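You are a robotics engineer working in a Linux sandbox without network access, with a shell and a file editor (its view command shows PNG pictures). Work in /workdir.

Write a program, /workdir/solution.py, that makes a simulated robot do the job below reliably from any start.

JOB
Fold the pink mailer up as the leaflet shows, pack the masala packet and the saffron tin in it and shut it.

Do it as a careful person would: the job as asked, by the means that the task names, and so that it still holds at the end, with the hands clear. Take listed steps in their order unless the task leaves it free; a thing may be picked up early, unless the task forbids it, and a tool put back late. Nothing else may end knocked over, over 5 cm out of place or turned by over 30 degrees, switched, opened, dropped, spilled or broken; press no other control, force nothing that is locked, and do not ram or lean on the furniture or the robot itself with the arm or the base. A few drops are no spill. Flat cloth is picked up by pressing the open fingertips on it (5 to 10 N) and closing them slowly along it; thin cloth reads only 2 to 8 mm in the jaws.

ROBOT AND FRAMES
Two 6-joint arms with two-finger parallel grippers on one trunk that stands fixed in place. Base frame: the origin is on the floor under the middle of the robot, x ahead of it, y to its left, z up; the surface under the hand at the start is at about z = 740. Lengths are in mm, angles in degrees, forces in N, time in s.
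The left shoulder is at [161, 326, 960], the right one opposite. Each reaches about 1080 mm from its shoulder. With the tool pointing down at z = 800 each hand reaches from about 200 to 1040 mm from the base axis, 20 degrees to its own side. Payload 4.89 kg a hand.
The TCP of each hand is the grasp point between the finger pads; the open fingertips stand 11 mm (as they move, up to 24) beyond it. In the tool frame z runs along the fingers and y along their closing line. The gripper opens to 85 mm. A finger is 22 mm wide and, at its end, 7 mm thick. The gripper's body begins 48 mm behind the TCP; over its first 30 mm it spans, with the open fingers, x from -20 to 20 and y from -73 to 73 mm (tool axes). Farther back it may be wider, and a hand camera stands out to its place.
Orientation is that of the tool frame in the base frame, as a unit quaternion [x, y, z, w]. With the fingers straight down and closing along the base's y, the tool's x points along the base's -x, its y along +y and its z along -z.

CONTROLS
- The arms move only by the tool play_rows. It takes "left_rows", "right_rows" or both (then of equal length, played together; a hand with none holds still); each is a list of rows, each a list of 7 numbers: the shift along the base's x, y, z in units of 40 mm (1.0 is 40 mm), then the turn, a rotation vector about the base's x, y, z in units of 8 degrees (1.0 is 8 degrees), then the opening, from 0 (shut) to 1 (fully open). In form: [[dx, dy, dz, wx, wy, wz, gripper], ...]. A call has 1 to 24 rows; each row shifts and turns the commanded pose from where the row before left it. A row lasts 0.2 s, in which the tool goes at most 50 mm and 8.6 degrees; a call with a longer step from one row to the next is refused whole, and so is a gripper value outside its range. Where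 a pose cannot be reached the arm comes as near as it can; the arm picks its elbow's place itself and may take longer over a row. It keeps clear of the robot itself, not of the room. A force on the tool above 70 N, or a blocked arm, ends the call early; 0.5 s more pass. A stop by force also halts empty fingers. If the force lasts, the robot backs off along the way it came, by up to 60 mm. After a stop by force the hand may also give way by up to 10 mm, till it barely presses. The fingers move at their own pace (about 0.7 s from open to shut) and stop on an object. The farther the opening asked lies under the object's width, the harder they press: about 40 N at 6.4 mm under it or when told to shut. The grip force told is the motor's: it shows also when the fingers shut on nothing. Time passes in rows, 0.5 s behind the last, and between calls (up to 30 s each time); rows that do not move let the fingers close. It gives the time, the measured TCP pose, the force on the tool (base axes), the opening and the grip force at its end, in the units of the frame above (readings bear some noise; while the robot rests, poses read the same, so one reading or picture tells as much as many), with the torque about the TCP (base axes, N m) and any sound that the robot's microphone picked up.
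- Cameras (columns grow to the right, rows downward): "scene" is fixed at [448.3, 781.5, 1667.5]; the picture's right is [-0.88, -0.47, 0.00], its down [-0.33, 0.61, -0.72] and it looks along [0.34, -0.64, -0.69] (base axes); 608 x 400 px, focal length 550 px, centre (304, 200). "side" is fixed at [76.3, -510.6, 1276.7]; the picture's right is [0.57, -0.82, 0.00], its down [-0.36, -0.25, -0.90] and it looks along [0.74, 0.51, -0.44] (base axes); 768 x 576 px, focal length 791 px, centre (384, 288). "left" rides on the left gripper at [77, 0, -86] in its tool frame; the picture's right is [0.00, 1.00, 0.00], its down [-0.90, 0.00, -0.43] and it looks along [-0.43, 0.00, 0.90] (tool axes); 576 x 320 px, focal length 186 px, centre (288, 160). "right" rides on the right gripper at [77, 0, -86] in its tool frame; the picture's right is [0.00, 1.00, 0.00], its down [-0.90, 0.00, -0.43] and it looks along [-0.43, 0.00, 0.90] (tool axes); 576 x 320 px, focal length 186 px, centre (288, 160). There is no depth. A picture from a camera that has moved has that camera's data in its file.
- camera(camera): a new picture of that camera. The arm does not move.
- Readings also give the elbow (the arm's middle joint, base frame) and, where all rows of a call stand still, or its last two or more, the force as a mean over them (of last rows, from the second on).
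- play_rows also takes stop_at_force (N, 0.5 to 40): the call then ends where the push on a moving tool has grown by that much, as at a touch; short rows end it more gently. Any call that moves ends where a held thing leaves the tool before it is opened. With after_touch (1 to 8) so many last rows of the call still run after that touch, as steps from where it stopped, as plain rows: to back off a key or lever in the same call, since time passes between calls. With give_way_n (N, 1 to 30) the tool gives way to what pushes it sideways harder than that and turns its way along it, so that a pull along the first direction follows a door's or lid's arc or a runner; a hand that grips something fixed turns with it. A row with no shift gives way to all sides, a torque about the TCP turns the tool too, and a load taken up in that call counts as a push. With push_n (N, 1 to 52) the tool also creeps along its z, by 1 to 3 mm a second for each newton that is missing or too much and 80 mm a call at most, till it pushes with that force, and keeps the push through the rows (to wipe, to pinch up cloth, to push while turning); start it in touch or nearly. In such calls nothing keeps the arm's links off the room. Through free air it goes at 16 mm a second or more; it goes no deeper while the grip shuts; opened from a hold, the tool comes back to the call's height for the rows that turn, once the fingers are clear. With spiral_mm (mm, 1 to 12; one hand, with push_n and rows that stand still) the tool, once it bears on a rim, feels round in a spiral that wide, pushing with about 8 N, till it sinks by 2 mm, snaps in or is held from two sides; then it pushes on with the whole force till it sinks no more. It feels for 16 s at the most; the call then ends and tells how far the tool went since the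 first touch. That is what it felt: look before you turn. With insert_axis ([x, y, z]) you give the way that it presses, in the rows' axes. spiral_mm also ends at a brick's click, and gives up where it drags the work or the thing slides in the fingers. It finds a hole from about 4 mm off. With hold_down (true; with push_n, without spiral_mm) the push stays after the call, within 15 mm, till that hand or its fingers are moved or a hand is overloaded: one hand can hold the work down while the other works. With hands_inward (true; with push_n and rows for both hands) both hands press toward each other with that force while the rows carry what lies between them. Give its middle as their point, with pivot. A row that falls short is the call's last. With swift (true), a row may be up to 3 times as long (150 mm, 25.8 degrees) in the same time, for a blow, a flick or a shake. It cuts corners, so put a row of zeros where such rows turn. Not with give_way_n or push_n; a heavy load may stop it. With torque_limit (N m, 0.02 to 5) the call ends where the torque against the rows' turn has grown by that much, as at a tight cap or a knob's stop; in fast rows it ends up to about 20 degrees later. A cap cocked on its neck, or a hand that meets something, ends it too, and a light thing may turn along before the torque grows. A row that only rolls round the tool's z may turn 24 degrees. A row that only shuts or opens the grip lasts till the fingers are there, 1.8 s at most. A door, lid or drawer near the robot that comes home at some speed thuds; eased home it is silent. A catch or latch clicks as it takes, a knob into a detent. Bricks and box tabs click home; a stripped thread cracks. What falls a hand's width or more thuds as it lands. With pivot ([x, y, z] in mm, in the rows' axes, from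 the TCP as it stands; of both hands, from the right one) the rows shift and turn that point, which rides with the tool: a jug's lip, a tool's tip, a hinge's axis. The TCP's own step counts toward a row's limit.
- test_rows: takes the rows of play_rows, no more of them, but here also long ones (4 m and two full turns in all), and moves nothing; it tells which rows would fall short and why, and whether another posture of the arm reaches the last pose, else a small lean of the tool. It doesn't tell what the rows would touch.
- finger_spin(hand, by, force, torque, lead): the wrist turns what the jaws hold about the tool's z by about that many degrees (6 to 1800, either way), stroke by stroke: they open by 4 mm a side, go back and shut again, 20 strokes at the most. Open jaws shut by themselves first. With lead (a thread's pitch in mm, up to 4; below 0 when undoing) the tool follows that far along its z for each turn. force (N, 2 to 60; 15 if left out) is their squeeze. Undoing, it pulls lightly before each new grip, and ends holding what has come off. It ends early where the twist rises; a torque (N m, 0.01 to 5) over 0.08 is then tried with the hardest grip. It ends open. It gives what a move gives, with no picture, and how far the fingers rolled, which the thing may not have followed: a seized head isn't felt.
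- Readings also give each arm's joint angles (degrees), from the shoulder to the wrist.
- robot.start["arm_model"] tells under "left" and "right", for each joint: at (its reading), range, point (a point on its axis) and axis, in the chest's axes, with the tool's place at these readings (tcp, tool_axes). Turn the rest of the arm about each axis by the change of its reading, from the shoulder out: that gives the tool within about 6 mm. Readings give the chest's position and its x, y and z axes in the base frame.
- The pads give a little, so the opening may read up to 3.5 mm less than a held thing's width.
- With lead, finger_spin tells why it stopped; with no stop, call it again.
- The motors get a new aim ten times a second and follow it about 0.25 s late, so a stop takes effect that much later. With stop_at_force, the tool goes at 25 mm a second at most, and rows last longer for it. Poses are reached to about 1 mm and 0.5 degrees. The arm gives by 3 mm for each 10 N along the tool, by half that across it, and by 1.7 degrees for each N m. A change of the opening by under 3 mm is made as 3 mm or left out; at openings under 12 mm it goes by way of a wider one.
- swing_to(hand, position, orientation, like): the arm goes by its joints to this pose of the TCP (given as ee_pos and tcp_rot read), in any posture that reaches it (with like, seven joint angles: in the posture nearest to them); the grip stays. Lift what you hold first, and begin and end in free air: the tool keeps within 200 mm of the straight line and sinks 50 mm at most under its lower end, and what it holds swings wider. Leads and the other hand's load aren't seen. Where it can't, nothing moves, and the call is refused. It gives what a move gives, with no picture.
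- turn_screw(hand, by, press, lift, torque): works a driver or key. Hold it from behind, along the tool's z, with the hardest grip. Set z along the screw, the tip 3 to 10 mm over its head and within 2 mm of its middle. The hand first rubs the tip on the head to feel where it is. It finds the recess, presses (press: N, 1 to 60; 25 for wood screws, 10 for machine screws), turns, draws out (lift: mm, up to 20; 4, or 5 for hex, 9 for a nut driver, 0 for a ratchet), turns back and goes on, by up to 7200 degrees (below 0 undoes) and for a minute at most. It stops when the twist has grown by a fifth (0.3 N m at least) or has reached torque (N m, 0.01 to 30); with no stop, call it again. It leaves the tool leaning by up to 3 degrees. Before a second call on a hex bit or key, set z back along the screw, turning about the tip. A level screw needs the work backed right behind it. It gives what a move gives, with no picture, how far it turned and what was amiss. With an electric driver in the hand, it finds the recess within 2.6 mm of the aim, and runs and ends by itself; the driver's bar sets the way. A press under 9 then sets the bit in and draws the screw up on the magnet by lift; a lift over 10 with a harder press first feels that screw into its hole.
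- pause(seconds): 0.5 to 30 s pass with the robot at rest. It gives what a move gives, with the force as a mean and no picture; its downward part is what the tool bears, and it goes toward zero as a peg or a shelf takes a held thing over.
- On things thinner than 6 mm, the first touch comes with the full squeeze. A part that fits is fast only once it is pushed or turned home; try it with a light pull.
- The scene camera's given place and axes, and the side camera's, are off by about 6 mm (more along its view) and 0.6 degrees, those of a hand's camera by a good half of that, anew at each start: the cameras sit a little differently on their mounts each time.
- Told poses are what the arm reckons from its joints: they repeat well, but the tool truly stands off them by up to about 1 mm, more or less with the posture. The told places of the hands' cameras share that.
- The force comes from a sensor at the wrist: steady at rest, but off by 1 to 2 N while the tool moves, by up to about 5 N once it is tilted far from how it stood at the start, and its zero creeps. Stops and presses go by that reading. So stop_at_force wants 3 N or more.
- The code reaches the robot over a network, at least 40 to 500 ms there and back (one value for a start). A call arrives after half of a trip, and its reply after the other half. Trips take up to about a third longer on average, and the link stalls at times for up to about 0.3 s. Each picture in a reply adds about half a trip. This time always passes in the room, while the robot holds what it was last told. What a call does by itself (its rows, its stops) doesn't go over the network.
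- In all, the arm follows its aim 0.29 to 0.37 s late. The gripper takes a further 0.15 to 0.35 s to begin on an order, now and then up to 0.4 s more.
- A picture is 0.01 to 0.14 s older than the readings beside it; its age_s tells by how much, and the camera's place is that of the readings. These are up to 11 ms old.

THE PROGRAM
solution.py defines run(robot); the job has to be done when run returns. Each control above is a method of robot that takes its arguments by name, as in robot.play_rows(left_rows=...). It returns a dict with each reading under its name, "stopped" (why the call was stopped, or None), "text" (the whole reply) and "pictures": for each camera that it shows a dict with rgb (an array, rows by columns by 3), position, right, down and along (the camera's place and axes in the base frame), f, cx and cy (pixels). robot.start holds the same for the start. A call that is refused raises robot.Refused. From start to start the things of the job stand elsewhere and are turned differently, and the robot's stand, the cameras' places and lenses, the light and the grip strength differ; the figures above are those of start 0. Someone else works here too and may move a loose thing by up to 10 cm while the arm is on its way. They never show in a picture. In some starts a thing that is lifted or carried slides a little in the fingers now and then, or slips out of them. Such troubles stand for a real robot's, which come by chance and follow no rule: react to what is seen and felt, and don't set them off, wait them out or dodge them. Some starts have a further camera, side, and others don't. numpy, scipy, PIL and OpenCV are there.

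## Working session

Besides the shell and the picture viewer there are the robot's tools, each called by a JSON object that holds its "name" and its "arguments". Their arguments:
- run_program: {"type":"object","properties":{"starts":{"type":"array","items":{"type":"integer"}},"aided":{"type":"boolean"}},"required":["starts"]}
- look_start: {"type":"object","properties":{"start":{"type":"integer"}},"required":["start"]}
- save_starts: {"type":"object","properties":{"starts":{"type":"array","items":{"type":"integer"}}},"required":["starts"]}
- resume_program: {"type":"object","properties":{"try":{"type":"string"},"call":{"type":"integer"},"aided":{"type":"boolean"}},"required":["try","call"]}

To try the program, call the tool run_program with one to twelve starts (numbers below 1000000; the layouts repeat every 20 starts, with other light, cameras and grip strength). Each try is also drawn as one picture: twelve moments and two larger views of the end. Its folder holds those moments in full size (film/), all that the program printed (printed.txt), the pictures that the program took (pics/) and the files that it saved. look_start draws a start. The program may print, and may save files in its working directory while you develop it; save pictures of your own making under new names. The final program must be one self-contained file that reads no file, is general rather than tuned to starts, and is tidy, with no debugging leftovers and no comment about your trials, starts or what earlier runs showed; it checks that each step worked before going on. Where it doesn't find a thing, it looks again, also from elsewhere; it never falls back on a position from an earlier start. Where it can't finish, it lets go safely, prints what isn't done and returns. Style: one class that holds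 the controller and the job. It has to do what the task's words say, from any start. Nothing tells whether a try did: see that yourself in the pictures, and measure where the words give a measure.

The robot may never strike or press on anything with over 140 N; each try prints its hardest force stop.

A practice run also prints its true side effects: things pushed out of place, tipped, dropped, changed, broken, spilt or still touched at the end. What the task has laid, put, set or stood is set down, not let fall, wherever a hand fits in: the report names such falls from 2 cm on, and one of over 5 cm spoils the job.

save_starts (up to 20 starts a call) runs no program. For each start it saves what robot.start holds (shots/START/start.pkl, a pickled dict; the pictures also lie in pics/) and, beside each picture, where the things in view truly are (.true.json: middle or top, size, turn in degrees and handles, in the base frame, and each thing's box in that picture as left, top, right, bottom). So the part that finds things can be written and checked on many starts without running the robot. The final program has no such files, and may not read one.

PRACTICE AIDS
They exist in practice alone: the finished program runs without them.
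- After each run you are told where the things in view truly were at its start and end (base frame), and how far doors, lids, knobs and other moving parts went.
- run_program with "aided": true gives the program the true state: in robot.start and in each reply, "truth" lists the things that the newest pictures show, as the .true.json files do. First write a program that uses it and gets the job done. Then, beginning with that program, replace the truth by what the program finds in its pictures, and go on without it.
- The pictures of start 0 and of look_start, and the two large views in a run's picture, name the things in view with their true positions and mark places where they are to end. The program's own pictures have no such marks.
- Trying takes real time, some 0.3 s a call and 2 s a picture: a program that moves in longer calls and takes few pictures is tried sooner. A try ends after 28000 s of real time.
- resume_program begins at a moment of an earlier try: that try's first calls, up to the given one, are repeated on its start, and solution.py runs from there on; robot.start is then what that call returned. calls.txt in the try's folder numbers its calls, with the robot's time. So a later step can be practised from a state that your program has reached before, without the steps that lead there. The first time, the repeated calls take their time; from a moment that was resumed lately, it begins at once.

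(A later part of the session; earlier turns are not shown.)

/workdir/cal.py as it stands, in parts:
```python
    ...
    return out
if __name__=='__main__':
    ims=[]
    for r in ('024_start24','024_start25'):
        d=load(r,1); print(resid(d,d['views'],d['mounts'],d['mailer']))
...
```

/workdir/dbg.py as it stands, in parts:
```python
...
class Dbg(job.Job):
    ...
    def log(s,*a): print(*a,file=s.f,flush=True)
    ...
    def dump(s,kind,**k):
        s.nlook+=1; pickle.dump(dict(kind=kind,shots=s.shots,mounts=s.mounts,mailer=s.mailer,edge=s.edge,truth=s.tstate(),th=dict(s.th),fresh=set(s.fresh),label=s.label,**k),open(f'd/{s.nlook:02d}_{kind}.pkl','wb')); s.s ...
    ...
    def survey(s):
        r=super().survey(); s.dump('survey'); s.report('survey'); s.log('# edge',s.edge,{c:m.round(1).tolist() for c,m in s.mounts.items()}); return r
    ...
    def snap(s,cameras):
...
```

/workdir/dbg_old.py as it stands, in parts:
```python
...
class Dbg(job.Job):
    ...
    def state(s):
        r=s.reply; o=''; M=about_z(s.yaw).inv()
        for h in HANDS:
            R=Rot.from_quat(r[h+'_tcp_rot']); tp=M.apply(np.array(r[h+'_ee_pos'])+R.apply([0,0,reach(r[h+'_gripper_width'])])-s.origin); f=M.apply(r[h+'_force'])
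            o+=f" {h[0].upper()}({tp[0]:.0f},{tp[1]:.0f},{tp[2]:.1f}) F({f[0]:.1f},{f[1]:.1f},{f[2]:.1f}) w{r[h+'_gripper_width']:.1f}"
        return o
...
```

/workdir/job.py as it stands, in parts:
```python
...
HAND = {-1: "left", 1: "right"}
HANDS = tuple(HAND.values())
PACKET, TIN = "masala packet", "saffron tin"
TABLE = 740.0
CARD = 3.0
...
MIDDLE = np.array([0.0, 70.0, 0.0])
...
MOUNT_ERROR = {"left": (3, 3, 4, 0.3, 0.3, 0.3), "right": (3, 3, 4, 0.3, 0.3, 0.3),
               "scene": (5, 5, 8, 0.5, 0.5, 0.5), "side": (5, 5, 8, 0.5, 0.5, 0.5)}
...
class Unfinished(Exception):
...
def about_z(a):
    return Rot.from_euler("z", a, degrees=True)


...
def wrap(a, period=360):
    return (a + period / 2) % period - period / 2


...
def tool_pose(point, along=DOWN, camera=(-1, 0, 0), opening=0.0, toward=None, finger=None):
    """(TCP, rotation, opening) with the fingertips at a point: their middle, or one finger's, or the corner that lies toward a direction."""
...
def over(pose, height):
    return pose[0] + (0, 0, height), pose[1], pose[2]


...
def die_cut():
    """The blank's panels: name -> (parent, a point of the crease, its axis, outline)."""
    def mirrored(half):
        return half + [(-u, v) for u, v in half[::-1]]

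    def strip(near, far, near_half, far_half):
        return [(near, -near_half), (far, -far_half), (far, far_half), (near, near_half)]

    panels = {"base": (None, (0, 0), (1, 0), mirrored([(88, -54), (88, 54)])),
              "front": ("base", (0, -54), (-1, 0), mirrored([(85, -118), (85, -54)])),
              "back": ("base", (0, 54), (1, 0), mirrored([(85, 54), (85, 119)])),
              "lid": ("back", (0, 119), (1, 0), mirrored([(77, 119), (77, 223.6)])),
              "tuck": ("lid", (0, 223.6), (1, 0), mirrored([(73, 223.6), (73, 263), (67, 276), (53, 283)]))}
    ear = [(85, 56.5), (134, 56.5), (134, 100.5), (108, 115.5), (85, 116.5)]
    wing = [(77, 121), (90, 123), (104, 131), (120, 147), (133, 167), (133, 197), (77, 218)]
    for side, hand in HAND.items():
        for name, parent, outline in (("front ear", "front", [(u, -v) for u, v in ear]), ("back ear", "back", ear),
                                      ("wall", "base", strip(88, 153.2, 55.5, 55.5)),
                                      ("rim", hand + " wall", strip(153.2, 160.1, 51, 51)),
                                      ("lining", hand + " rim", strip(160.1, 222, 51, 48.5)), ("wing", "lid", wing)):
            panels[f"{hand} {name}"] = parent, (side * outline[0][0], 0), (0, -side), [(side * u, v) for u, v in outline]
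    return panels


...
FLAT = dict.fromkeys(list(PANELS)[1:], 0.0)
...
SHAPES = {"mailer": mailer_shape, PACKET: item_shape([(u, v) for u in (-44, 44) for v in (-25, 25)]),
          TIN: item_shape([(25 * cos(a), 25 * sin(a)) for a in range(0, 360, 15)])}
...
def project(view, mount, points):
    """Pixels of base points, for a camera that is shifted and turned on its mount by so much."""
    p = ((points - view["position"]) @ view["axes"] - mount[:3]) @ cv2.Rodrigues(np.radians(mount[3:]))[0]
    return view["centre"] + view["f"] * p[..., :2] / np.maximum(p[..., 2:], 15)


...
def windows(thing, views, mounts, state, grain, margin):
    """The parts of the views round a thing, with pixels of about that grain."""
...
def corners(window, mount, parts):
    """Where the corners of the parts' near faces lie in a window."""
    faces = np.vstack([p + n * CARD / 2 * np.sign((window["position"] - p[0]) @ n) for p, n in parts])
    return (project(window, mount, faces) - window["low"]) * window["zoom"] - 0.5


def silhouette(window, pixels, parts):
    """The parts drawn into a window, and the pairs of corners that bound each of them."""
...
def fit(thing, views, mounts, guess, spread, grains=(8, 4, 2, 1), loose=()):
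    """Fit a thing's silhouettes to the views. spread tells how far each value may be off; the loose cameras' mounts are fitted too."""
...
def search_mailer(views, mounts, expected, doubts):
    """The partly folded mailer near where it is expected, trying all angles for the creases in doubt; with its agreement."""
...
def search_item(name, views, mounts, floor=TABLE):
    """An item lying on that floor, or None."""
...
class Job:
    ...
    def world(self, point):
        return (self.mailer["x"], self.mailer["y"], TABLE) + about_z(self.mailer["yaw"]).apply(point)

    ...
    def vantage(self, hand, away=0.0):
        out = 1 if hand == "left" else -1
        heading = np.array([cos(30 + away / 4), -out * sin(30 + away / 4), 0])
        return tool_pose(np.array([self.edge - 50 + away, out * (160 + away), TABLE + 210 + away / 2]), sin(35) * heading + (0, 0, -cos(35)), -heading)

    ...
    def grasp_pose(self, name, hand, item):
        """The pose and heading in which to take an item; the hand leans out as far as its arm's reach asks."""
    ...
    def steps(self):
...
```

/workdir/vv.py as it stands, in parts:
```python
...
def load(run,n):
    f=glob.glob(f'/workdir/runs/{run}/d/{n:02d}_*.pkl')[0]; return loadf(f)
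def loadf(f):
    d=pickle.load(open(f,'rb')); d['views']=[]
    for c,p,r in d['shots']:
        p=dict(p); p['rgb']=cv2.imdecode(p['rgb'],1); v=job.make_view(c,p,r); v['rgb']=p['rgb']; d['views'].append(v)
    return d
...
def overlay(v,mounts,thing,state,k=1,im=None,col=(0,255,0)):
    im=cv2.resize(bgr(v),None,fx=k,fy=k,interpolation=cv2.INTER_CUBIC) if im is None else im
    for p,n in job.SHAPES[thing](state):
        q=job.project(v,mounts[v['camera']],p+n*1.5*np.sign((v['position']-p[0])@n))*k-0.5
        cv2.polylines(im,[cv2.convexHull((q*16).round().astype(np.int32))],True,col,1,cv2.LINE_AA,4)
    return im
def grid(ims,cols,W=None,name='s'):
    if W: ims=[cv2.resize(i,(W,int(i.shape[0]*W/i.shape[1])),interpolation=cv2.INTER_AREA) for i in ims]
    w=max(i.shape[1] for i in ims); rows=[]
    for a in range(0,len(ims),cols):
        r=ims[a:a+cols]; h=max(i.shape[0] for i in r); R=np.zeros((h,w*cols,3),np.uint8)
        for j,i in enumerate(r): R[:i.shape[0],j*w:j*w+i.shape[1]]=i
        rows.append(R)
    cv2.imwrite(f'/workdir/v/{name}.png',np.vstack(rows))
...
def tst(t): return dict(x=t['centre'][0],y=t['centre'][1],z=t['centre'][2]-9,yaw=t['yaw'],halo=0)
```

View /workdir/v/s.png

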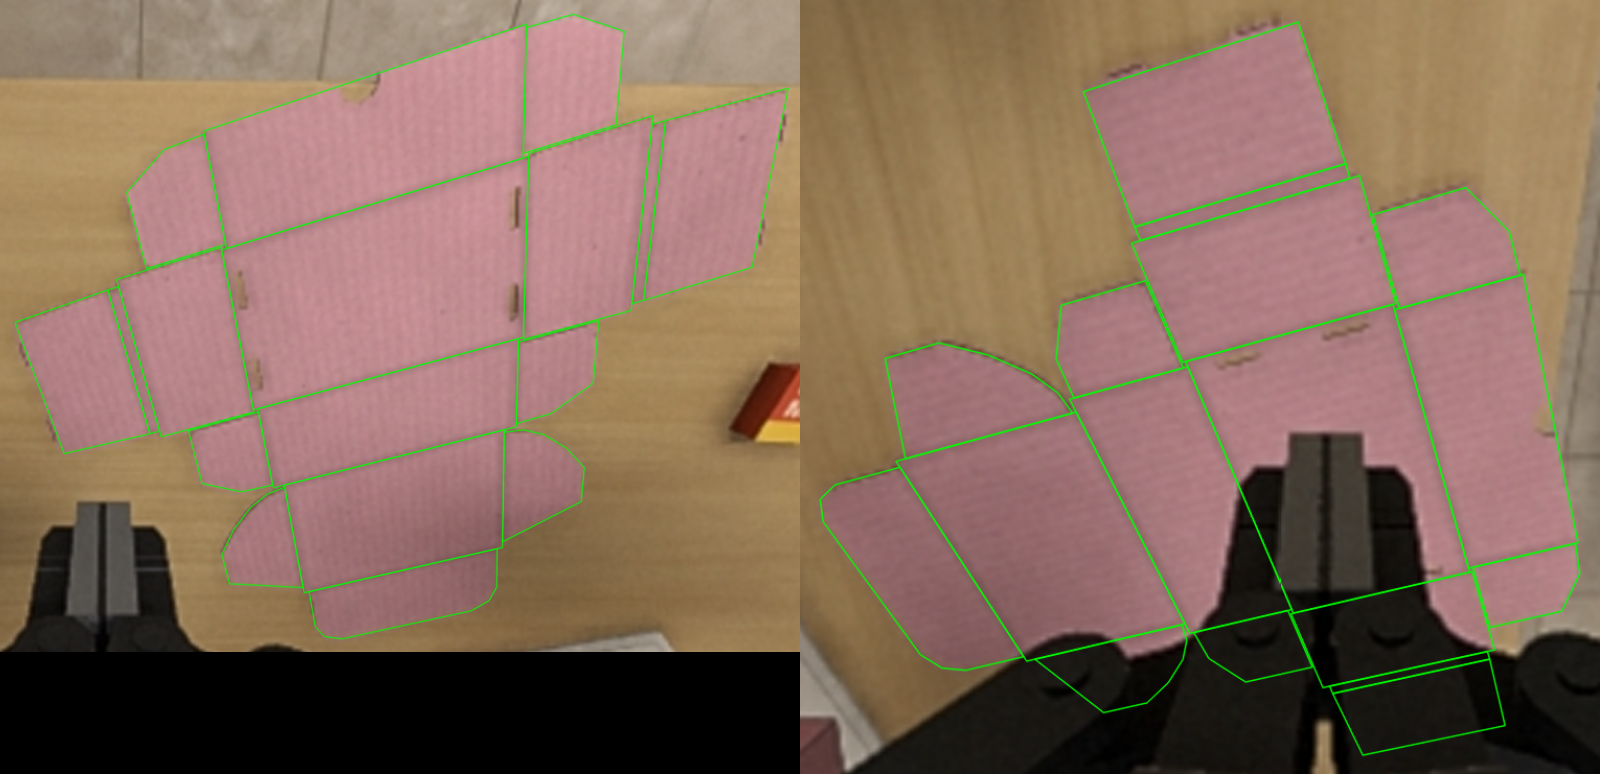

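```bash
cd /workdir && cat > cal2.py <<'E'
from vv import *
from scipy.optimize import least_squares
import time
# collect edge measurements (3D point on model edge, measured pixel, normal) then do a bundle
def measure(view,mounts,state,thing='mailer'):
    ws=windows(thing,[view],mounts,state,0.1,20)
    if not ws: return None
    w=ws[0]; parts=SHAPES[thing](state); px=corners(w,mounts[w['camera']],parts)
    faces=np.vstack([p+n*CARD/2*np.sign((w['position']-p[0])@n) for p,n in parts]); loc=about_z(-state['yaw']).apply(faces-(state['x'],state['y'],TABLE))
    # interpolate via fake moves
    drawn,sides=silhouette(w,px,parts); P=[];Q=[];N=[]
    for a,b in sides:
        L=norm(px[b]-px[a]); n=int(min(L,600)/3)
        if n<1: continue
        s=((np.arange(n)+.5)/n)[:,None]; P3=loc[a]*(1-s)+loc[b]*s
        W=about_z(state['yaw']).apply(P3)+(state['x'],state['y'],TABLE); q=(project(w,mounts[w['camera']],W)-w['low'])*w['zoom']-.5
        o=((px[b]-px[a])[::-1]*(1,-1)/L); ac=(q[:,None]+np.arange(-3.5,4)[None,:,None]*o).astype(np.float32)
        dr,sh,kn=(cv2.remap(m,ac,None,cv2.INTER_LINEAR) for m in (drawn,w['shown'],w['known']))
        ok=(dr[:,5:].max(1)<.1)&(dr[:,:3].min(1)>.9)&(kn.min(1)>.6)&(sh[:,0]>.7)&(sh[:,-1]<.2)
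        e=(sh/np.maximum(kn,.3)).sum(1)-4
        P.append(P3[ok]); Q.append((q+e[:,None]*o+.5)[ok]/w['zoom']+w['low']); N.append(np.tile(o,(ok.sum(),1)))
    return np.vstack(P),np.vstack(Q),np.vstack(N)
def bundle(ds,free):
    obs=[]; runs=sorted({r for r,_ in ds})
    for k,(r,d) in enumerate(ds):
        for v in d['views']:
            m=measure(v,d['mounts'],d['mailer'])
            if m is not None and len(m[0]): obs.append((k,runs.index(r),v,*m))
    cams=['left','right','scene','side']; G=dict(k1=0,k1f=0,du=0,dv=0,su=0,sv=0,halo=0,z=0,f=0)
    nm=len(runs)*24
    x0=np.concatenate([np.array([[[d for rr,d in ds if rr==r][0]['mounts'].get(c,np.zeros(6)) for c in cams] for r in runs]).ravel(),np.array([[d['mailer'][k] for k in('x','y','yaw')] for _,d in ds]).ravel(),np.zeros(len(free))])
    def f(x):
        M=x[:nm].reshape(-1,4,6); S=x[nm:nm+3*len(ds)].reshape(-1,3); g={**G,**dict(zip(free,x[nm+3*len(ds):]))}; R=[]
        for k,r,v,P,Q,N in obs:
            W=about_z(S[k,2]).apply(P*(1+g['su']/100,1+g['sv']/100,1))+(S[k,0],S[k,1],TABLE+g['z']); q=project(v,M[r,cams.index(v['camera'])],W)-v['centre']
            hand=v['camera'] in HANDS
            q=q*(1+g['f']/100*hand+(g['k1'] if hand else g['k1f'])/100*(q**2).sum(1,keepdims=True)/v['f']**2)+v['centre']+(g['du'],g['dv'])
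            R.append((((q-Q)*N).sum(1)+g['halo'])*.5)
        R.append((M/np.array([MOUNT_ERROR[c] for c in cams])).ravel()); return np.concatenate(R)
    s=least_squares(f,x0,loss='soft_l1',f_scale=.3,max_nfev=15); x=s.x
    print(free,x[nm+3*len(ds):].round(2).tolist(),'cost',round(s.cost,1),'rms',round(float(np.std(s.fun[:-nm])*2),3))
    S=x[nm:nm+3*len(ds)].reshape(-1,3); T=np.array([[d['truth'][k] for k in('x','y','yaw')] for _,d in ds])
    for i,r in enumerate(runs):
        E=(S-T)[[rr==r for rr,_ in ds]]; print('  ',r,'err',E.mean(0),'L',x[:nm].reshape(-1,4,6)[i,0],'R',x[:nm].reshape(-1,4,6)[i,1])
    return s,obs
if __name__=='__main__':
    ds=[('024_start24',load('024_start24',n)) for n in (1,3,4,5)]+[('024_start25',load('024_start25',n)) for n in (1,4,7,8,9)]
    for free in ([],['k1','k1f'],['du','dv'],['su','sv'],['halo'],['z'],['k1','k1f','su','sv','halo']): bundle(ds,free)
E
time python3 cal2.py
```

```text
[] [] cost 149.9 rms 0.475
   024_start24 err [ 0.7 -1.3  0.2] L [-4.5  6.2 -4.5  0.1  0.7 -0.1] R [ 1.4  0.6  7.3 -0.3  0.8 -0.5]
   024_start25 err [-2.1  0.3 -0.2] L [ 1.3 -0.9 -3.1 -0.1 -0.3 -0.1] R [ 0.1  3.9  4.7  0.2 -0.3 -0. ]
['k1', 'k1f'] [-0.5, 2.99] cost 146.5 rms 0.469
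   024_start24 err [ 0.8 -1.2  0.1] L [-4.4  5.7 -3.5  0.   0.7 -0.1] R [ 1.8 -0.   8.4 -0.4  0.7 -0.4]
   024_start25 err [-2.   0.3 -0.2] L [ 0.2 -1.6 -2.1 -0.2 -0.1 -0.2] R [ 0.1  3.6  5.5  0.2 -0.3 -0. ]
['du', 'dv'] [-0.59, -0.28] cost 149.0 rms 0.473
   024_start24 err [ 0.6 -1.4  0.2] L [-5.2  5.9 -4.2  0.2  0.6 -0.1] R [ 0.7  0.8  7.3 -0.2  0.7 -0.5]
   024_start25 err [-2.2  0.3 -0.2] L [ 0.5 -1.3 -2.7 -0.1 -0.4 -0.2] R [-0.5  4.1  4.6  0.3 -0.4 -0. ]
['su', 'sv'] [0.83, 0.2] cost 131.6 rms 0.433
   024_start24 err [ 0.8 -1.2  0.2] L [-2.3  5.4 -5.8  0.   0.5 -0.2] R [ 0.   1.4  6.  -0.3  0.9 -0.4]
   024_start25 err [-1.7  0.3 -0.3] L [ 1.2 -1.7 -4.5 -0.3 -0.3 -0.1] R [ 0.1  3.7  3.   0.2 -0.4 -0. ]
['halo'] [0.1] cost 148.2 rms 0.475
   024_start24 err [ 0.7 -1.3  0.2] L [-4.4  6.1 -4.9  0.1  0.7 -0.1] R [ 1.3  0.5  7.  -0.4  0.8 -0.5]
   024_start25 err [-2.1  0.3 -0.3] L [ 1.3 -1.3 -3.4 -0.2 -0.3 -0.1] R [ 0.1  3.6  4.2  0.2 -0.3 -0. ]
['z'] [-2.33] cost 138.4 rms 0.457
   024_start24 err [ 0.9 -1.2  0.1] L [-4.   4.1 -2.7  0.1  0.6 -0.1] R [ 1.9 -1.2  8.8 -0.3  0.7 -0.4]
   024_start25 err [-1.6  0.4 -0.2] L [ 1.1 -2.5 -1.6 -0.1 -0.2 -0.2] R [-0.2  2.8  6.5  0.3 -0.3 -0.1]
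['k1', 'k1f', 'su', 'sv', 'halo'] [-0.22, 3.03, 0.77, 0.16, 0.01] cost 130.7 rms 0.432
   024_start24 err [ 0.9 -1.2  0.2] L [-2.4  5.3 -5.2 -0.   0.5 -0.2] R [ 0.2  1.   6.6 -0.3  0.8 -0.4]
   024_start25 err [-1.7  0.3 -0.3] L [ 0.7 -1.9 -3.9 -0.3 -0.2 -0.1] R [ 0.1  3.5  3.5  0.1 -0.4 -0. ]
real	0m14.087s
user	0m19.658s
sys	0m0.416s
```

```bash
cd /workdir && cat > cal3.py <<'E'
from cal2 import *
import matplotlib; matplotlib.use('Agg'); import matplotlib.pyplot as plt
ds=[('024_start24',load('024_start24',n)) for n in (1,3,4,5)]+[('024_start25',load('024_start25',n)) for n in (1,4,7,8,9)]
s,obs=bundle(ds,[]); r=s.fun*2; i=0; fig,ax=plt.subplots(1,2,figsize=(16,7.5))
pts=[[],[]]
for k,rr,v,P,Q,N in obs:
    e=r[i:i+len(P)]; i+=len(P); st=ds[k][1]['mailer']; W=about_z(st['yaw']).apply(P)+(st['x'],st['y'],TABLE); m=ds[k][1]['mounts'][v['camera']]
    q=project(v,m,W); J=np.stack([project(v,m,W+about_z(st['yaw']).apply(a))-q for a in np.eye(3)[:2]],2); g=np.einsum('ni,nij->nj',N,J); sc=norm(g,axis=1); n2=g/sc[:,None]
    face=(about_z(-st['yaw']).apply(v['position']-W)[:,:2]*n2).sum(1)>0
    for f in (0,1):
        ok=(face==f)&(sc>.4); pts[f].append(np.c_[abs(P[ok,0]),P[ok,1],-e[ok]/sc[ok]])
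for f in (0,1):
    A=np.vstack(pts[f]); key=(A[:,:2]/12).round()
    for kk in np.unique(key,axis=0):
        b=A[(key==kk).all(1)]
        if len(b)>6: ax[f].text(*b[:,:2].mean(0),f"{np.median(b[:,2]):.1f}",fontsize=9,ha='center',color='r' if np.median(b[:,2])>0 else 'b')
    for p in PANELS.values(): o=np.array(p[3]+p[3][:1]); ax[f].plot(*o.T,c='.85')
    ax[f].set_xlim(-10,240); ax[f].set_title(['far edges','facing edges'][f]+' (+ = real is bigger)')
plt.tight_layout(); plt.savefig('v/s.png',dpi=80)
E
python3 cal3.py
```

```text
Traceback (most recent call last):
  File "/workdir/cal3.py", line 2, in <module>
    import matplotlib; matplotlib.use('Agg'); import matplotlib.pyplot as plt
    ^^^^^^^^^^^^^^^^^
ModuleNotFoundError: No module named 'matplotlib'
```

View /workdir/v/s.png

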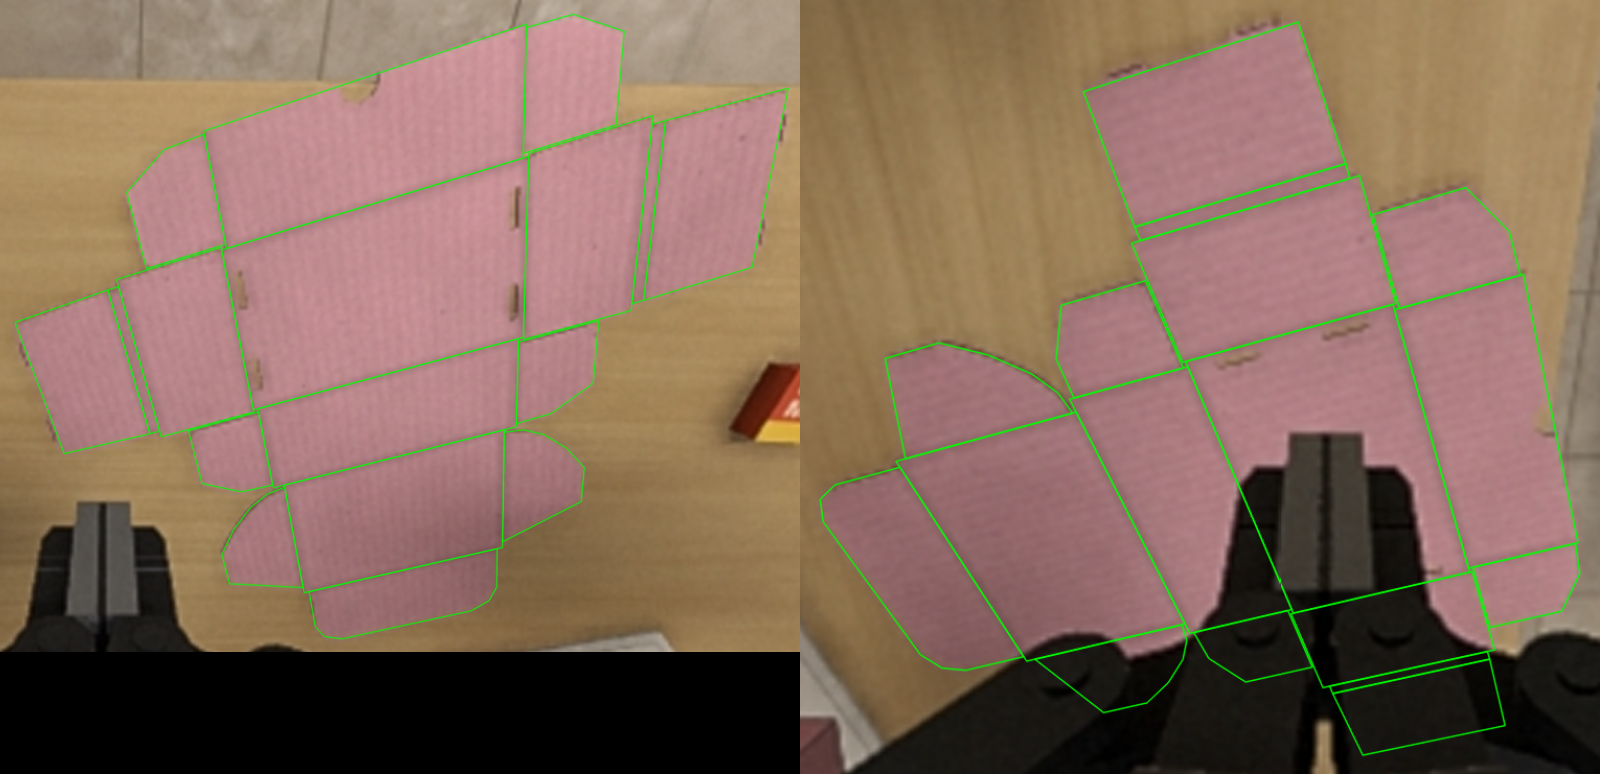

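```bash
cd /workdir && python3 - <<'E'
s=open('cal3.py').read()
s=s.replace("import matplotlib; matplotlib.use('Agg'); import matplotlib.pyplot as plt\n","").replace("; fig,ax=plt.subplots(1,2,figsize=(16,7.5))","")
s=s[:s.index("for f in (0,1):\n    A=")]+'''ims=[]
for f in (0,1):
    im=np.full((840,560,3),255,np.uint8); T=lambda p:(np.array(p)*(2.2,-2)+(10,580)).astype(np.int32)
    for p in PANELS.values(): cv2.polylines(im,[T(p[3])],True,(220,220,220))
    A=np.vstack(pts[f]); key=(A[:,:2]/(16,10)).round()
    for kk in np.unique(key,axis=0):
        b=A[(key==kk).all(1)]; m=np.median(b[:,2])
        if len(b)>6: cv2.putText(im,f"{abs(m):.1f}",T(b[:,:2].mean(0))-(10,-4),0,.42,(0,0,220) if m>0 else (220,0,0),1,cv2.LINE_AA)
    ims.append(im)
grid(ims,2)
'''
open('cal3.py','w').write(s)
E
python3 cal3.py
```

```text
[] [] cost 149.9 rms 0.475
   024_start24 err [ 0.7 -1.3  0.2] L [-4.5  6.2 -4.5  0.1  0.7 -0.1] R [ 1.4  0.6  7.3 -0.3  0.8 -0.5]
   024_start25 err [-2.1  0.3 -0.2] L [ 1.3 -0.9 -3.1 -0.1 -0.3 -0.1] R [ 0.1  3.9  4.7  0.2 -0.3 -0. ]
```

View /workdir/v/s.png

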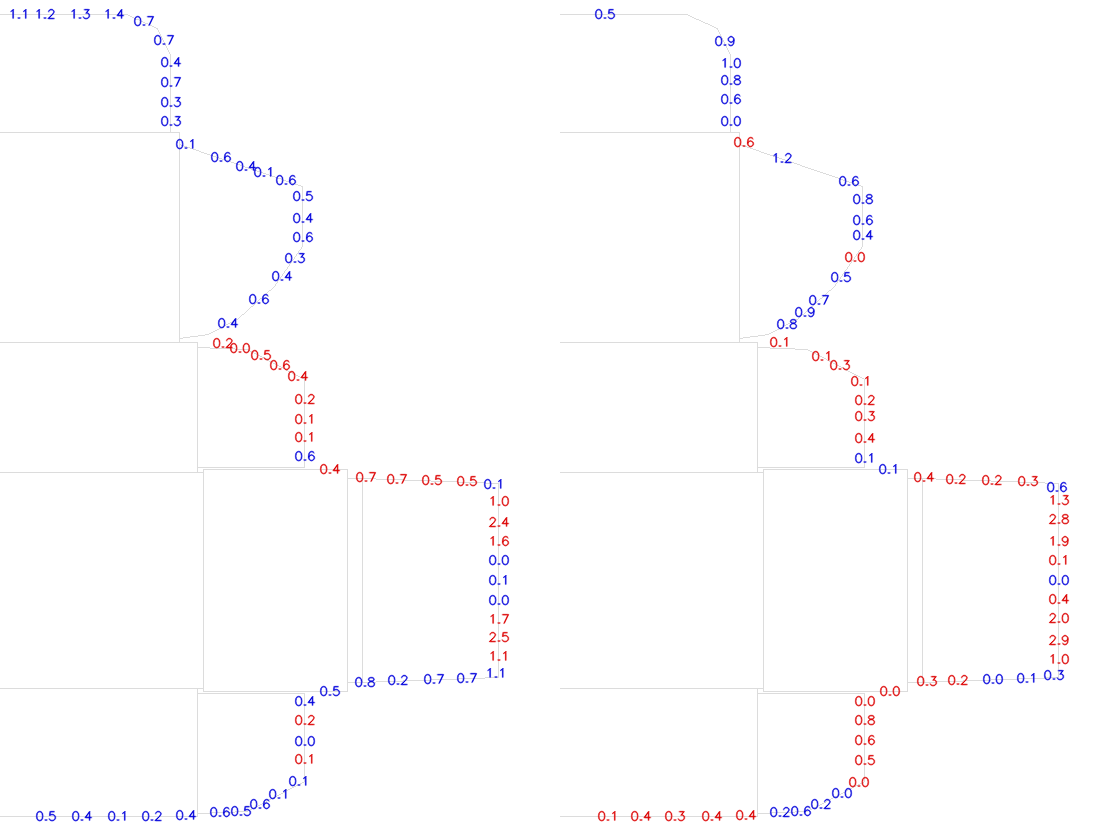

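```bash
cd /workdir && python3 - <<'E'
s=open('job.py').read()
def rep(a,b,n=1):
    global s
    assert s.count(a)>=1,a
    s=s.replace(a,b)
rep('[(73, 223.6), (73, 263), (67, 276), (53, 283)]','[(72.5, 223.6), (72.5, 262.5), (66.3, 275.3), (53, 281.5)]')
rep('wing = [(77, 121), (90, 123), (104, 131), (120, 147), (133, 167), (133, 197), (77, 218)]','wing = [(77, 121), (90, 123.4), (104, 131.5), (119.5, 147.3), (132.5, 167), (132.5, 196.5), (77, 217.3)]')
rep('ear = [(85, 56.5), (134, 56.5), (134, 100.5), (108, 115.5), (85, 116.5)]','ear = [(85, 56.5), (134.3, 56.5), (134.3, 100.5), (108, 115.5), (85, 116.5)]')
rep('strip(160.1, 222, 51, 48.5)','strip(160.1, 223.6, 51, 48.5)')
open('job.py','w').write(s)
E
cat > cal4.py <<'E'
from vv import *
def recal(run,extra=()):
    d=load(run,1); z={c:np.zeros(6) for c in d['mounts']}
    st,M=fit('mailer',d['views'],z,d['mailer'],{"x":20,"y":20,"yaw":8},loose=tuple(z)); return st,M,d
def err(s,t): return np.array([s['x']-t['x'],s['y']-t['y'],wrap(s['yaw']-t['yaw'])])
if __name__=='__main__':
  for run,others in (('024_start24',('024_start24','026_start24')),('024_start25',('024_start25',))):
    st,M,d=recal(run); print(run,err(st,d['truth']),'L',M['left'],'R',M['right'])
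    for o in others:
        for f in sorted(glob.glob(f'runs/{o}/d/*.pkl')):
            d=loadf(f)
            if d['kind']=='look':
                s,sc=search_mailer(d['views'],M,{**d['before'],**(d['expected'] or {}),**{k:d['mailer'][k] for k in('x','y','yaw')}},[c for c in d['expected'] or {} if c in FLAT]); print(f[-11:-9],err(s,d['truth']),end=' ')
            elif d['kind'] in('pick','peek'):
                for n in (TIN,PACKET):
                    t=tst(d['th'][n]); e=search_item(n,d['views'][-1:],M,t['z'])
                    if e and n in d['fresh'] and norm(d['views'][-1]['position'][:2]-(t['x'],t['y']))<200: print(f[-11:-4],n[:3],d['views'][-1]['camera'][0],err(e,t)[:2],end=' ')
        print()
E
python3 cal4.py
```

```text
024_start24 [ 1.7 -1.   0.1] L [-0.9  4.7 -5.4 -0.1  0.3 -0.2] R [ 0.6  2.6  6.3 -0.1  0.8 -0.5]
02_pick mas l [0.2 1.2] 03 [ 1.6 -1.   0.1] 04 [ 0.7 -0.8  0.1] 05 [ 0.6 -1.8  0.3] 06 [ 0.4 -1.5  0.7] 07 [-0.6 -1.3 -0.1] 08 [ 0.8 -1.4  0. ] 09 [ 2.7 -0.8  0.8] 10 [ 2.1 -1.1  0.8] 11 [ 1.5 -1.   0.9] 12 [ 1.9 -1.2 -0.1] 13 [ 2.  -1.1  0.7] 14 [ 1.7 -1.4  0. ] 15 [ 1.5 -1.   0.6] 16 [ 2.4 -0.8  0.3] 
02 [ 2.1 -0.9  0.7] 03 [2.8 0.  0.5] 04_pick saf r [ 5.1 -0. ] 06_peek saf r [6.1 0.5] 07_peek saf r [ 5.7 -0.2] 08 [ 2.4 -0.1  0.4] 09_pick mas l [1.2 0.2] 11_peek saf l [ 3.6 -0.7] 11_peek mas l [ 1.1 -1.2] 12 [2.1 0.2 0.3] 13 [ 2.6  0.9 -0.1] 14 [ 3.1  0.8 -0.1] 15 [3.3 0.5 0.2] 
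024_start25 [-1.3 -0.  -0.5] L [ 0.1 -1.1 -4.2 -0.2 -0.1 -0.1] R [-1.   1.7  4.2 -0.  -0.2  0. ]
02_pick mas l [-4.1 -1.5] 03_pick mas l [-0.2 -0.1] 04 [-1.3 -0.8 -0.4] 05_pick saf r [-2.9  1. ] 06 [-1.4 -0.5 -0.4] 07 [-2.  -0.4 -0.5] 08 [-2.   0.1  0.2] 09 [-2.   0.6 -0.1] 10 [-1.9  0.   0.3] 11 [-1.7  1.   0.3] 12 [-1.6  1.1  0.3] 13 [-1.5  1.1  0.3] 
```

```bash
cd /workdir && cat > ghost.py <<'E'
from dbg import *
class Ghost(job.Job):
    def __init__(s,robot,x,y,edge):
        super().__init__(robot); s.rec=[]; s.edge=edge; s.mailer=dict(x=x,y=y,yaw=-90.,tipped=0,**FLAT)
    def move(s,ways,*a,**k):
        fr=sys._getframe(1)
        while fr.f_code.co_name in('move','grip','lift','hold'): fr=fr.f_back
        for h,w in ways.items():
            w=w if isinstance(w,list) else [w]
            for p in w: s.rec.append((h,fr.f_code.co_name,p))
            s.aim[h]=w[-1]
        s.clicks=1; return True
    def look(s,expected=None,hands=HANDS):
        s.move({h:s.vantage(h) for h in hands}); s.mailer.update(expected or {})
    def place(s,*a): return True
    def expect_between(s,*a): pass
    def record(s):
        for st in s.steps()[4:]:
            if 'pack' not in st[0]: st[2](*st[3:])
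        return s.rec
def probe(d,hand,poses):
    last=d.aim[hand]; rows=[]
    for p in poses:
        rows.append([*((p[0]-last[0])/40).tolist(),*((p[1]*last[1].inv()).as_rotvec(degrees=True)/8).tolist(),float(p[2]/85)]); last=p
    try: return d.raw.test_rows(**{hand+'_rows':rows})['text']
    except d.raw.Refused as e: return 'refused '+str(e)
def check(d,x,y,edge):
    g=Ghost(d.raw,x,y,edge); rec=g.record(); d.log('ghost',x,y,edge)
    for hand in HANDS:
        L=[(n,p) for h,n,p in rec if h==hand]; groups=[]
        for n,p in L:
            if groups and groups[-1][0]==n and len(groups[-1][1])<20: groups[-1][1].append(p)
            else: groups.append((n,[p]))
        for n,ps in groups:
            t=probe(d,hand,ps)
            if 'short' in t or 'refused' in t: d.log(' ',hand,n,len(ps),t[:420].replace('\n',' '))
E
cat > solution.py <<'E'
import sys; sys.path.insert(0,'/workdir')
from ghost import *
def run(robot):
    d=Dbg(robot); d.survey(); V=d.views; m=d.world(MIDDLE)
    x,y=np.clip(m[0],700,770),np.clip(m[1],-120,120)
    for h,t in ((250,-1),(120,-1),(120,0),(120,1),(50,1),(50,0),(50,-1)):
        d.move({hand:tool_pose(np.array([x+30*(t==0),y-(150 if t<0 else 110 if t==0 else 90)*side,TABLE+h]),camera=(0,-side*t,0) if t else (-1,0,0)) for side,hand in HAND.items()},rest=2)
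        job.Job.snap(d,HANDS)
    d.dump('cal')
    d.move({h:d.vantage(h) for h in HANDS})
    for n in (PACKET,TIN):
        it=search_item(n,V,d.mounts); hand='left' if it['y']>0 else 'right'
        p=d.grasp_pose(n,hand,it)[0]; d.move({hand:[over(p,130),over(p,55)]},rest=2); d.snap([hand]); d.move({hand:[over(p,130),d.vantage(hand)]})
    d.log('probe',probe(d,'right',[d.aim['right']])[:300])
    check(d,d.edge+15,0,d.edge)
E
```

```text
(no output)
```

{"name": "run_program", "arguments": {"starts": [24,25,31,22], "aided": true}}

```text
start 24: the program ran to its end; ended at 104 s after 117 calls; force stops 0; side effects: none; picture: runs/028_start24/film.png
truly, at the start (base frame, mm): pink mailer middle [734.0, -31.0, 741.0], turned -73.0 degrees; masala packet middle [805.0, 284.0, 749.0], turned 86.0 degrees; pink mailer inside top [738.0, -30.0, 743.0], turned -73.0 degrees; saffron tin middle [905.0, -335.0, 749.0], turned -39.0 degrees; pink mailer left inner wall middle [679.0, 153.0, 741.0], turned to 0.0 degrees (shut 90.0, open 0.0); pink mailer left wall top middle [689.0, 119.0, 741.0], turned to 0.0 degrees (shut 90.0, open 0.0); pink mailer left outer wall middle [699.0, 85.0, 741.0], turned to -0.0 degrees (shut 90.0, open 0.0); pink mailer left back ear middle [784.0, 97.0, 741.0], turned to 0.0 degrees (shut 90.0, open 0.0); pink mailer left front ear middle [621.0, 48.0, 741.0], turned to -0.0 degrees (shut 90.0, open 0.0); pink mailer right front ear middle [684.0, -160.0, 741.0], turned to -0.0 degrees (shut 90.0, open 0.0); pink mailer right inner wall middle [789.0, -215.0, 741.0], turned to 0.0 degrees (shut 90.0, open 0.0); pink mailer right wall top middle [779.0, -181.0, 741.0], turned to 0.0 degrees (shut 90.0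, open 0.0); pink mailer left lid wing middle [869.0, 115.0, 741.0], turned to 0.0 degrees (shut 90.0, open 0.0); pink mailer right outer wall middle [769.0, -147.0, 741.0], turned to -0.0 degrees (shut 90.0, open 0.0); pink mailer front wall middle [651.0, -56.0, 741.0], turned to 0.0 degrees (shut 90.0, open 0.0); pink mailer back wall middle [817.0, -6.0, 741.0], turned to -0.0 degrees (shut 90.0, open 0.0)
truly, at the end (base frame, mm): pink mailer middle [734.0, -31.0, 741.0], turned -73.0 degrees; masala packet middle [805.0, 284.0, 749.0], turned 86.0 degrees; pink mailer inside top [738.0, -30.0, 743.0], turned -73.0 degrees; saffron tin middle [905.0, -335.0, 749.0], turned -39.0 degrees; pink mailer left inner wall middle [679.0, 153.0, 741.0], turned to 0.0 degrees (shut 90.0, open 0.0); pink mailer right front ear middle [684.0, -160.0, 741.0], turned to -0.0 degrees (shut 90.0, open 0.0); pink mailer left front ear middle [621.0, 48.0, 741.0], turned to -0.0 degrees (shut 90.0, open 0.0); pink mailer left wall top middle [689.0, 119.0, 741.0], turned to 0.0 degrees (shut 90.0, open 0.0); pink mailer front wall middle [651.0, -56.0, 741.0], turned to 0.0 degrees (shut 90.0, open 0.0); pink mailer left outer wall middle [699.0, 85.0, 741.0], turned to -0.0 degrees (shut 90.0, open 0.0); pink mailer right outer wall middle [769.0, -147.0, 741.0], turned to -0.0 degrees (shut 90.0, open 0.0); pink mailer right wall top middle [779.0, -181.0, 741.0], turned to 0.0 degrees (shut 90.0, open 0.0); pink mailer right inner wall middle [789.0, -215.0, 741.0], turned to 0.0 degrees (shut 90.0, open 0.0); pink mailer left back ear middle [784.0, 97.0, 741.0], turned to 0.0 degrees (shut 90.0, open 0.0); pink mailer right back ear middle [847.0, -111.0, 741.0], turned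 to 0.0 degrees (shut 90.0, open 0.0); pink mailer back wall middle [817.0, -6.0, 741.0], turned to -0.0 degrees (shut 90.0, open 0.0)
truly, parts that move: pink mailer left inner wall turns from 90 (shut) to 0 (open) degrees: 0 at the start, 0 to 0 on the way, 0 at the end; pink mailer left wall top turns from 90 (shut) to 0 (open) degrees: 0 at the start, 0 to 0 on the way, 0 at the end; pink mailer left outer wall turns from 90 (shut) to 0 (open) degrees: -0 at the start, -0 to -0 on the way, -0 at the end; pink mailer left back ear turns from 90 (shut) to 0 (open) degrees: 0 at the start, 0 to 0 on the way, 0 at the end; pink mailer left front ear turns from 90 (shut) to 0 (open) degrees: -0 at the start, -0 to -0 on the way, -0 at the end; pink mailer right front ear turns from 90 (shut) to 0 (open) degrees: -0 at the start, -0 to -0 on the way, -0 at the end; pink mailer right inner wall turns from 90 (shut) to 0 (open) degrees: 0 at the start, 0 to 0 on the way, 0 at the end; pink mailer right wall top turns from 90 (shut) to 0 (open) degrees: 0 at the start, 0 to 0 on the way, 0 at the end

start 25: the program ran to its end; ended at 58 s after 117 calls; force stops 0; side effects: none; picture: runs/028_start25/film.png
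truly, at the start (base frame, mm): pink mailer middle [806.0, 127.0, 741.0], turned 176.0 degrees; masala packet middle [646.0, 343.0, 749.0], turned 122.0 degrees; pink mailer inside top [806.0, 123.0, 743.0], turned 176.0 degrees; saffron tin middle [632.0, -144.0, 749.0], turned 7.0 degrees; pink mailer right front ear middle [704.0, 220.0, 741.0], turned to -0.0 degrees (shut 90.0, open 0.0); pink mailer right inner wall middle [614.0, 141.0, 741.0], turned to 0.0 degrees (shut 90.0, open 0.0); pink mailer right wall top middle [650.0, 139.0, 741.0], turned to 0.0 degrees (shut 90.0, open 0.0); pink mailer tuck flap middle [787.0, -125.0, 741.0], turned to -0.0 degrees (shut 90.0, open 0.0); pink mailer right lid wing middle [692.0, -37.0, 741.0], turned to 0.0 degrees (shut 90.0, open 0.0); pink mailer right outer wall middle [685.0, 136.0, 741.0], turned to -0.0 degrees (shut 90.0, open 0.0); pink mailer lid middle [793.0, -44.0, 741.0], turned to -0.0 degrees (shut 90.0, open 0.0); pink mailer right back ear middle [691.0, 50.0, 741.0], turned to 0.0 degrees (shut 90.0, open 0.0); pink mailer front wall middle [813.0, 213.0, 741.0], turned to 0.0 degrees (shut 90.0, open 0.0); pink mailer back wall middle [800.0, 40.0, 741.0], turned to -0.0 degrees (shut 90.0, open 0.0); pink mailer left lid wing middle [894.0, -52.0, 741.0], turned to 0.0 degrees (shut 90.0, open 0.0)
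truly, at the end (base frame, mm): pink mailer middle [806.0, 127.0, 741.0], turned 176.0 degrees; masala packet middle [709.0, 351.0, 749.0], turned 126.0 degrees; pink mailer inside top [806.0, 123.0, 743.0], turned 176.0 degrees; saffron tin middle [632.0, -144.0, 749.0], turned 7.0 degrees; pink mailer right inner wall middle [614.0, 141.0, 741.0], turned to 0.0 degrees (shut 90.0, open 0.0); pink mailer right wall top middle [650.0, 139.0, 741.0], turned to 0.0 degrees (shut 90.0, open 0.0); pink mailer right outer wall middle [685.0, 136.0, 741.0], turned to -0.0 degrees (shut 90.0, open 0.0); pink mailer right front ear middle [704.0, 220.0, 741.0], turned to -0.0 degrees (shut 90.0, open 0.0); pink mailer right back ear middle [691.0, 50.0, 741.0], turned to 0.0 degrees (shut 90.0, open 0.0); pink mailer right lid wing middle [692.0, -37.0, 741.0], turned to 0.0 degrees (shut 90.0, open 0.0); pink mailer tuck flap middle [787.0, -125.0, 741.0], turned to -0.0 degrees (shut 90.0, open 0.0); pink mailer front wall middle [813.0, 213.0, 741.0], turned to 0.0 degrees (shut 90.0, open 0.0); pink mailer lid middle [793.0, -44.0, 741.0], turned to -0.0 degrees (shut 90.0, open 0.0); pink mailer back wall middle [800.0, 40.0, 741.0], turned to -0.0 degrees (shut 90.0, open 0.0)
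truly, parts that move: pink mailer right front ear turns from 90 (shut) to 0 (open) degrees: -0 at the start, -0 to -0 on the way, -0 at the end; pink mailer right inner wall turns from 90 (shut) to 0 (open) degrees: 0 at the start, 0 to 0 on the way, 0 at the end; pink mailer right wall top turns from 90 (shut) to 0 (open) degrees: 0 at the start, 0 to 0 on the way, 0 at the end; pink mailer tuck flap turns from 90 (shut) to 0 (open) degrees: -0 at the start, -0 to -0 on the way, -0 at the end; pink mailer right lid wing turns from 90 (shut) to 0 (open) degrees: 0 at the start, 0 to 0 on the way, 0 at the end; pink mailer right outer wall turns from 90 (shut) to 0 (open) degrees: -0 at the start, -0 to -0 on the way, -0 at the end; pink mailer lid turns from 90 (shut) to 0 (open) degrees: -0 at the start, -0 to -0 on the way, -0 at the end; pink mailer right back ear turns from 90 (shut) to 0 (open) degrees: 0 at the start, 0 to 0 on the way, 0 at the end

start 31: the program ran to its end; ended at 61 s after 117 calls; force stops 0; side effects: none; picture: runs/028_start31/film.png
truly, at the start (base frame, mm): pink mailer middle [819.0, -128.0, 741.0], turned 32.0 degrees; masala packet middle [998.0, 270.0, 749.0], turned 46.0 degrees; pink mailer inside top [817.0, -125.0, 743.0], turned 32.0 degrees; saffron tin middle [915.0, -359.0, 749.0], turned -171.0 degrees; pink mailer tuck flap middle [685.0, 86.0, 741.0], turned to -0.0 degrees (shut 90.0, open 0.0); pink mailer left inner wall middle [656.0, -230.0, 741.0], turned to -0.0 degrees (shut 90.0, open 0.0); pink mailer lid middle [728.0, 17.0, 741.0], turned to -0.0 degrees (shut 90.0, open 0.0); pink mailer left wall top middle [686.0, -211.0, 741.0], turned to -0.0 degrees (shut 90.0, open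 0.0); pink mailer right lid wing middle [813.0, 71.0, 741.0], turned to 0.0 degrees (shut 90.0, open 0.0); pink mailer left lid wing middle [642.0, -36.0, 741.0], turned to 0.0 degrees (shut 90.0, open 0.0); pink mailer left outer wall middle [716.0, -192.0, 741.0], turned to -0.0 degrees (shut 90.0, open 0.0); pink mailer left front ear middle [772.0, -258.0, 741.0], turned to -0.0 degrees (shut 90.0, open 0.0); pink mailer back wall middle [773.0, -55.0, 741.0], turned to -0.0 degrees (shut 90.0, open 0.0); pink mailer left back ear middle [681.0, -114.0, 741.0], turned to 0.0 degrees (shut 90.0, open 0.0); pink mailer right back ear middle [866.0, 2.0, 741.0], turned to 0.0 degrees (shut 90.0, open 0.0)
truly, at the end (base frame, mm): pink mailer middle [819.0, -128.0, 741.0], turned 32.0 degrees; masala packet middle [998.0, 270.0, 749.0], turned 46.0 degrees; pink mailer inside top [817.0, -125.0, 743.0], turned 32.0 degrees; saffron tin middle [915.0, -359.0, 749.0], turned -171.0 degrees; pink mailer left inner wall middle [656.0, -230.0, 741.0], turned to -0.0 degrees (shut 90.0, open 0.0); pink mailer left back ear middle [681.0, -114.0, 741.0], turned to 0.0 degrees (shut 90.0, open 0.0); pink mailer left wall top middle [686.0, -211.0, 741.0], turned to -0.0 degrees (shut 90.0, open 0.0); pink mailer tuck flap middle [685.0, 86.0, 741.0], turned to -0.0 degrees (shut 90.0, open 0.0); pink mailer left outer wall middle [716.0, -192.0, 741.0], turned to -0.0 degrees (shut 90.0, open 0.0); pink mailer left lid wing middle [642.0, -36.0, 741.0], turned to 0.0 degrees (shut 90.0, open 0.0); pink mailer left front ear middle [772.0, -258.0, 741.0], turned to -0.0 degrees (shut 90.0, open 0.0); pink mailer lid middle [728.0, 17.0, 741.0], turned to -0.0 degrees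 (shut 90.0, open 0.0); pink mailer back wall middle [773.0, -55.0, 741.0], turned to -0.0 degrees (shut 90.0, open 0.0); pink mailer right lid wing middle [813.0, 71.0, 741.0], turned to 0.0 degrees (shut 90.0, open 0.0); pink mailer front wall middle [864.0, -201.0, 741.0], turned to 0.0 degrees (shut 90.0, open 0.0); pink mailer right back ear middle [866.0, 2.0, 741.0], turned to 0.0 degrees (shut 90.0, open 0.0)
truly, parts that move: pink mailer tuck flap turns from 90 (shut) to 0 (open) degrees: -0 at the start, -0 to -0 on the way, -0 at the end; pink mailer left inner wall turns from 90 (shut) to 0 (open) degrees: -0 at the start, -0 to -0 on the way, -0 at the end; pink mailer lid turns from 90 (shut) to 0 (open) degrees: -0 at the start, -0 to -0 on the way, -0 at the end; pink mailer left wall top turns from 90 (shut) to 0 (open) degrees: -0 at the start, -0 to -0 on the way, -0 at the end; pink mailer right lid wing turns from 90 (shut) to 0 (open) degrees: 0 at the start, 0 to 0 on the way, 0 at the end; pink mailer left lid wing turns from 90 (shut) to 0 (open) degrees: 0 at the start, 0 to 0 on the way, 0 at the end; pink mailer left outer wall turns from 90 (shut) to 0 (open) degrees: -0 at the start, -0 to -0 on the way, -0 at the end; pink mailer left front ear turns from 90 (shut) to 0 (open) degrees: -0 at the start, -0 to -0 on the way, -0 at the end

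start 22: the program ran to its end; ended at 79 s after 117 calls; force stops 0; side effects: none; picture: runs/028_start22/film.png
truly, at the start (base frame, mm): pink mailer middle [786.0, -184.0, 741.0], turned -12.0 degrees; masala packet middle [796.0, 249.0, 749.0], turned 111.0 degrees; pink mailer inside top [787.0, -180.0, 743.0], turned -12.0 degrees; saffron tin middle [815.0, -430.0, 749.0], turned -132.0 degrees; pink mailer left lid wing middle [723.0, 5.0, 741.0], turned to 0.0 degrees (shut 90.0, open 0.0); pink mailer left front ear middle [662.0, -245.0, 741.0], turned to -0.0 degrees (shut 90.0, open 0.0); pink mailer left back ear middle [697.0, -78.0, 741.0], turned to 0.0 degrees (shut 90.0, open 0.0); pink mailer left inner wall middle [598.0, -144.0, 741.0], turned to 0.0 degrees (shut 90.0, open 0.0); pink mailer left wall top middle [633.0, -151.0, 741.0], turned to -0.0 degrees (shut 90.0, open 0.0); pink mailer left outer wall middle [668.0, -159.0, 741.0], turned to -0.0 degrees (shut 90.0, open 0.0); pink mailer tuck flap middle [838.0, 64.0, 741.0], turned to -0.0 degrees (shut 90.0, open 0.0); pink mailer lid middle [822.0, -16.0, 741.0], turned to -0.0 degrees (shut 90.0, open 0.0); pink mailer front wall middle [769.0, -268.0, 741.0], turned to 0.0 degrees (shut 90.0, open 0.0); pink mailer back wall middle [804.0, -99.0, 741.0], turned to -0.0 degrees (shut 90.0, open 0.0)
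truly, at the end (base frame, mm): pink mailer middle [786.0, -184.0, 741.0], turned -12.0 degrees; masala packet middle [796.0, 249.0, 749.0], turned 111.0 degrees; pink mailer inside top [787.0, -180.0, 743.0], turned -12.0 degrees; saffron tin middle [815.0, -430.0, 749.0], turned -132.0 degrees; pink mailer left inner wall middle [598.0, -144.0, 741.0], turned to 0.0 degrees (shut 90.0, open 0.0); pink mailer left wall top middle [633.0, -151.0, 741.0], turned to -0.0 degrees (shut 90.0, open 0.0); pink mailer left outer wall middle [668.0, -159.0, 741.0], turned to -0.0 degrees (shut 90.0, open 0.0); pink mailer left front ear middle [662.0, -245.0, 741.0], turned to -0.0 degrees (shut 90.0, open 0.0); pink mailer left back ear middle [697.0, -78.0, 741.0], turned to 0.0 degrees (shut 90.0, open 0.0); pink mailer left lid wing middle [723.0, 5.0, 741.0], turned to 0.0 degrees (shut 90.0, open 0.0); pink mailer front wall middle [769.0, -268.0, 741.0], turned to 0.0 degrees (shut 90.0, open 0.0); pink mailer back wall middle [804.0, -99.0, 741.0], turned to -0.0 degrees (shut 90.0, open 0.0); pink mailer tuck flap middle [838.0, 64.0, 741.0], turned to -0.0 degrees (shut 90.0, open 0.0); pink mailer lid middle [822.0, -16.0, 741.0], turned to -0.0 degrees (shut 90.0, open 0.0); pink mailer right front ear middle [875.0, -289.0, 741.0], turned to -0.0 degrees (shut 90.0, open 0.0)
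truly, parts that move: pink mailer left lid wing turns from 90 (shut) to 0 (open) degrees: 0 at the start, 0 to 0 on the way, 0 at the end; pink mailer left front ear turns from 90 (shut) to 0 (open) degrees: -0 at the start, -0 to -0 on the way, -0 at the end; pink mailer left back ear turns from 90 (shut) to 0 (open) degrees: 0 at the start, 0 to 0 on the way, 0 at the end; pink mailer left inner wall turns from 90 (shut) to 0 (open) degrees: 0 at the start, 0 to 0 on the way, 0 at the end; pink mailer left wall top turns from 90 (shut) to 0 (open) degrees: -0 at the start, -0 to -0 on the way, -0 at the end; pink mailer left outer wall turns from 90 (shut) to 0 (open) degrees: -0 at the start, -0 to -0 on the way, -0 at the end; pink mailer tuck flap turns from 90 (shut) to 0 (open) degrees: -0 at the start, -0 to -0 on the way, -0 at the end; pink mailer lid turns from 90 (shut) to 0 (open) degrees: -0 at the start, -0 to -0 on the way, -0 at the end
```

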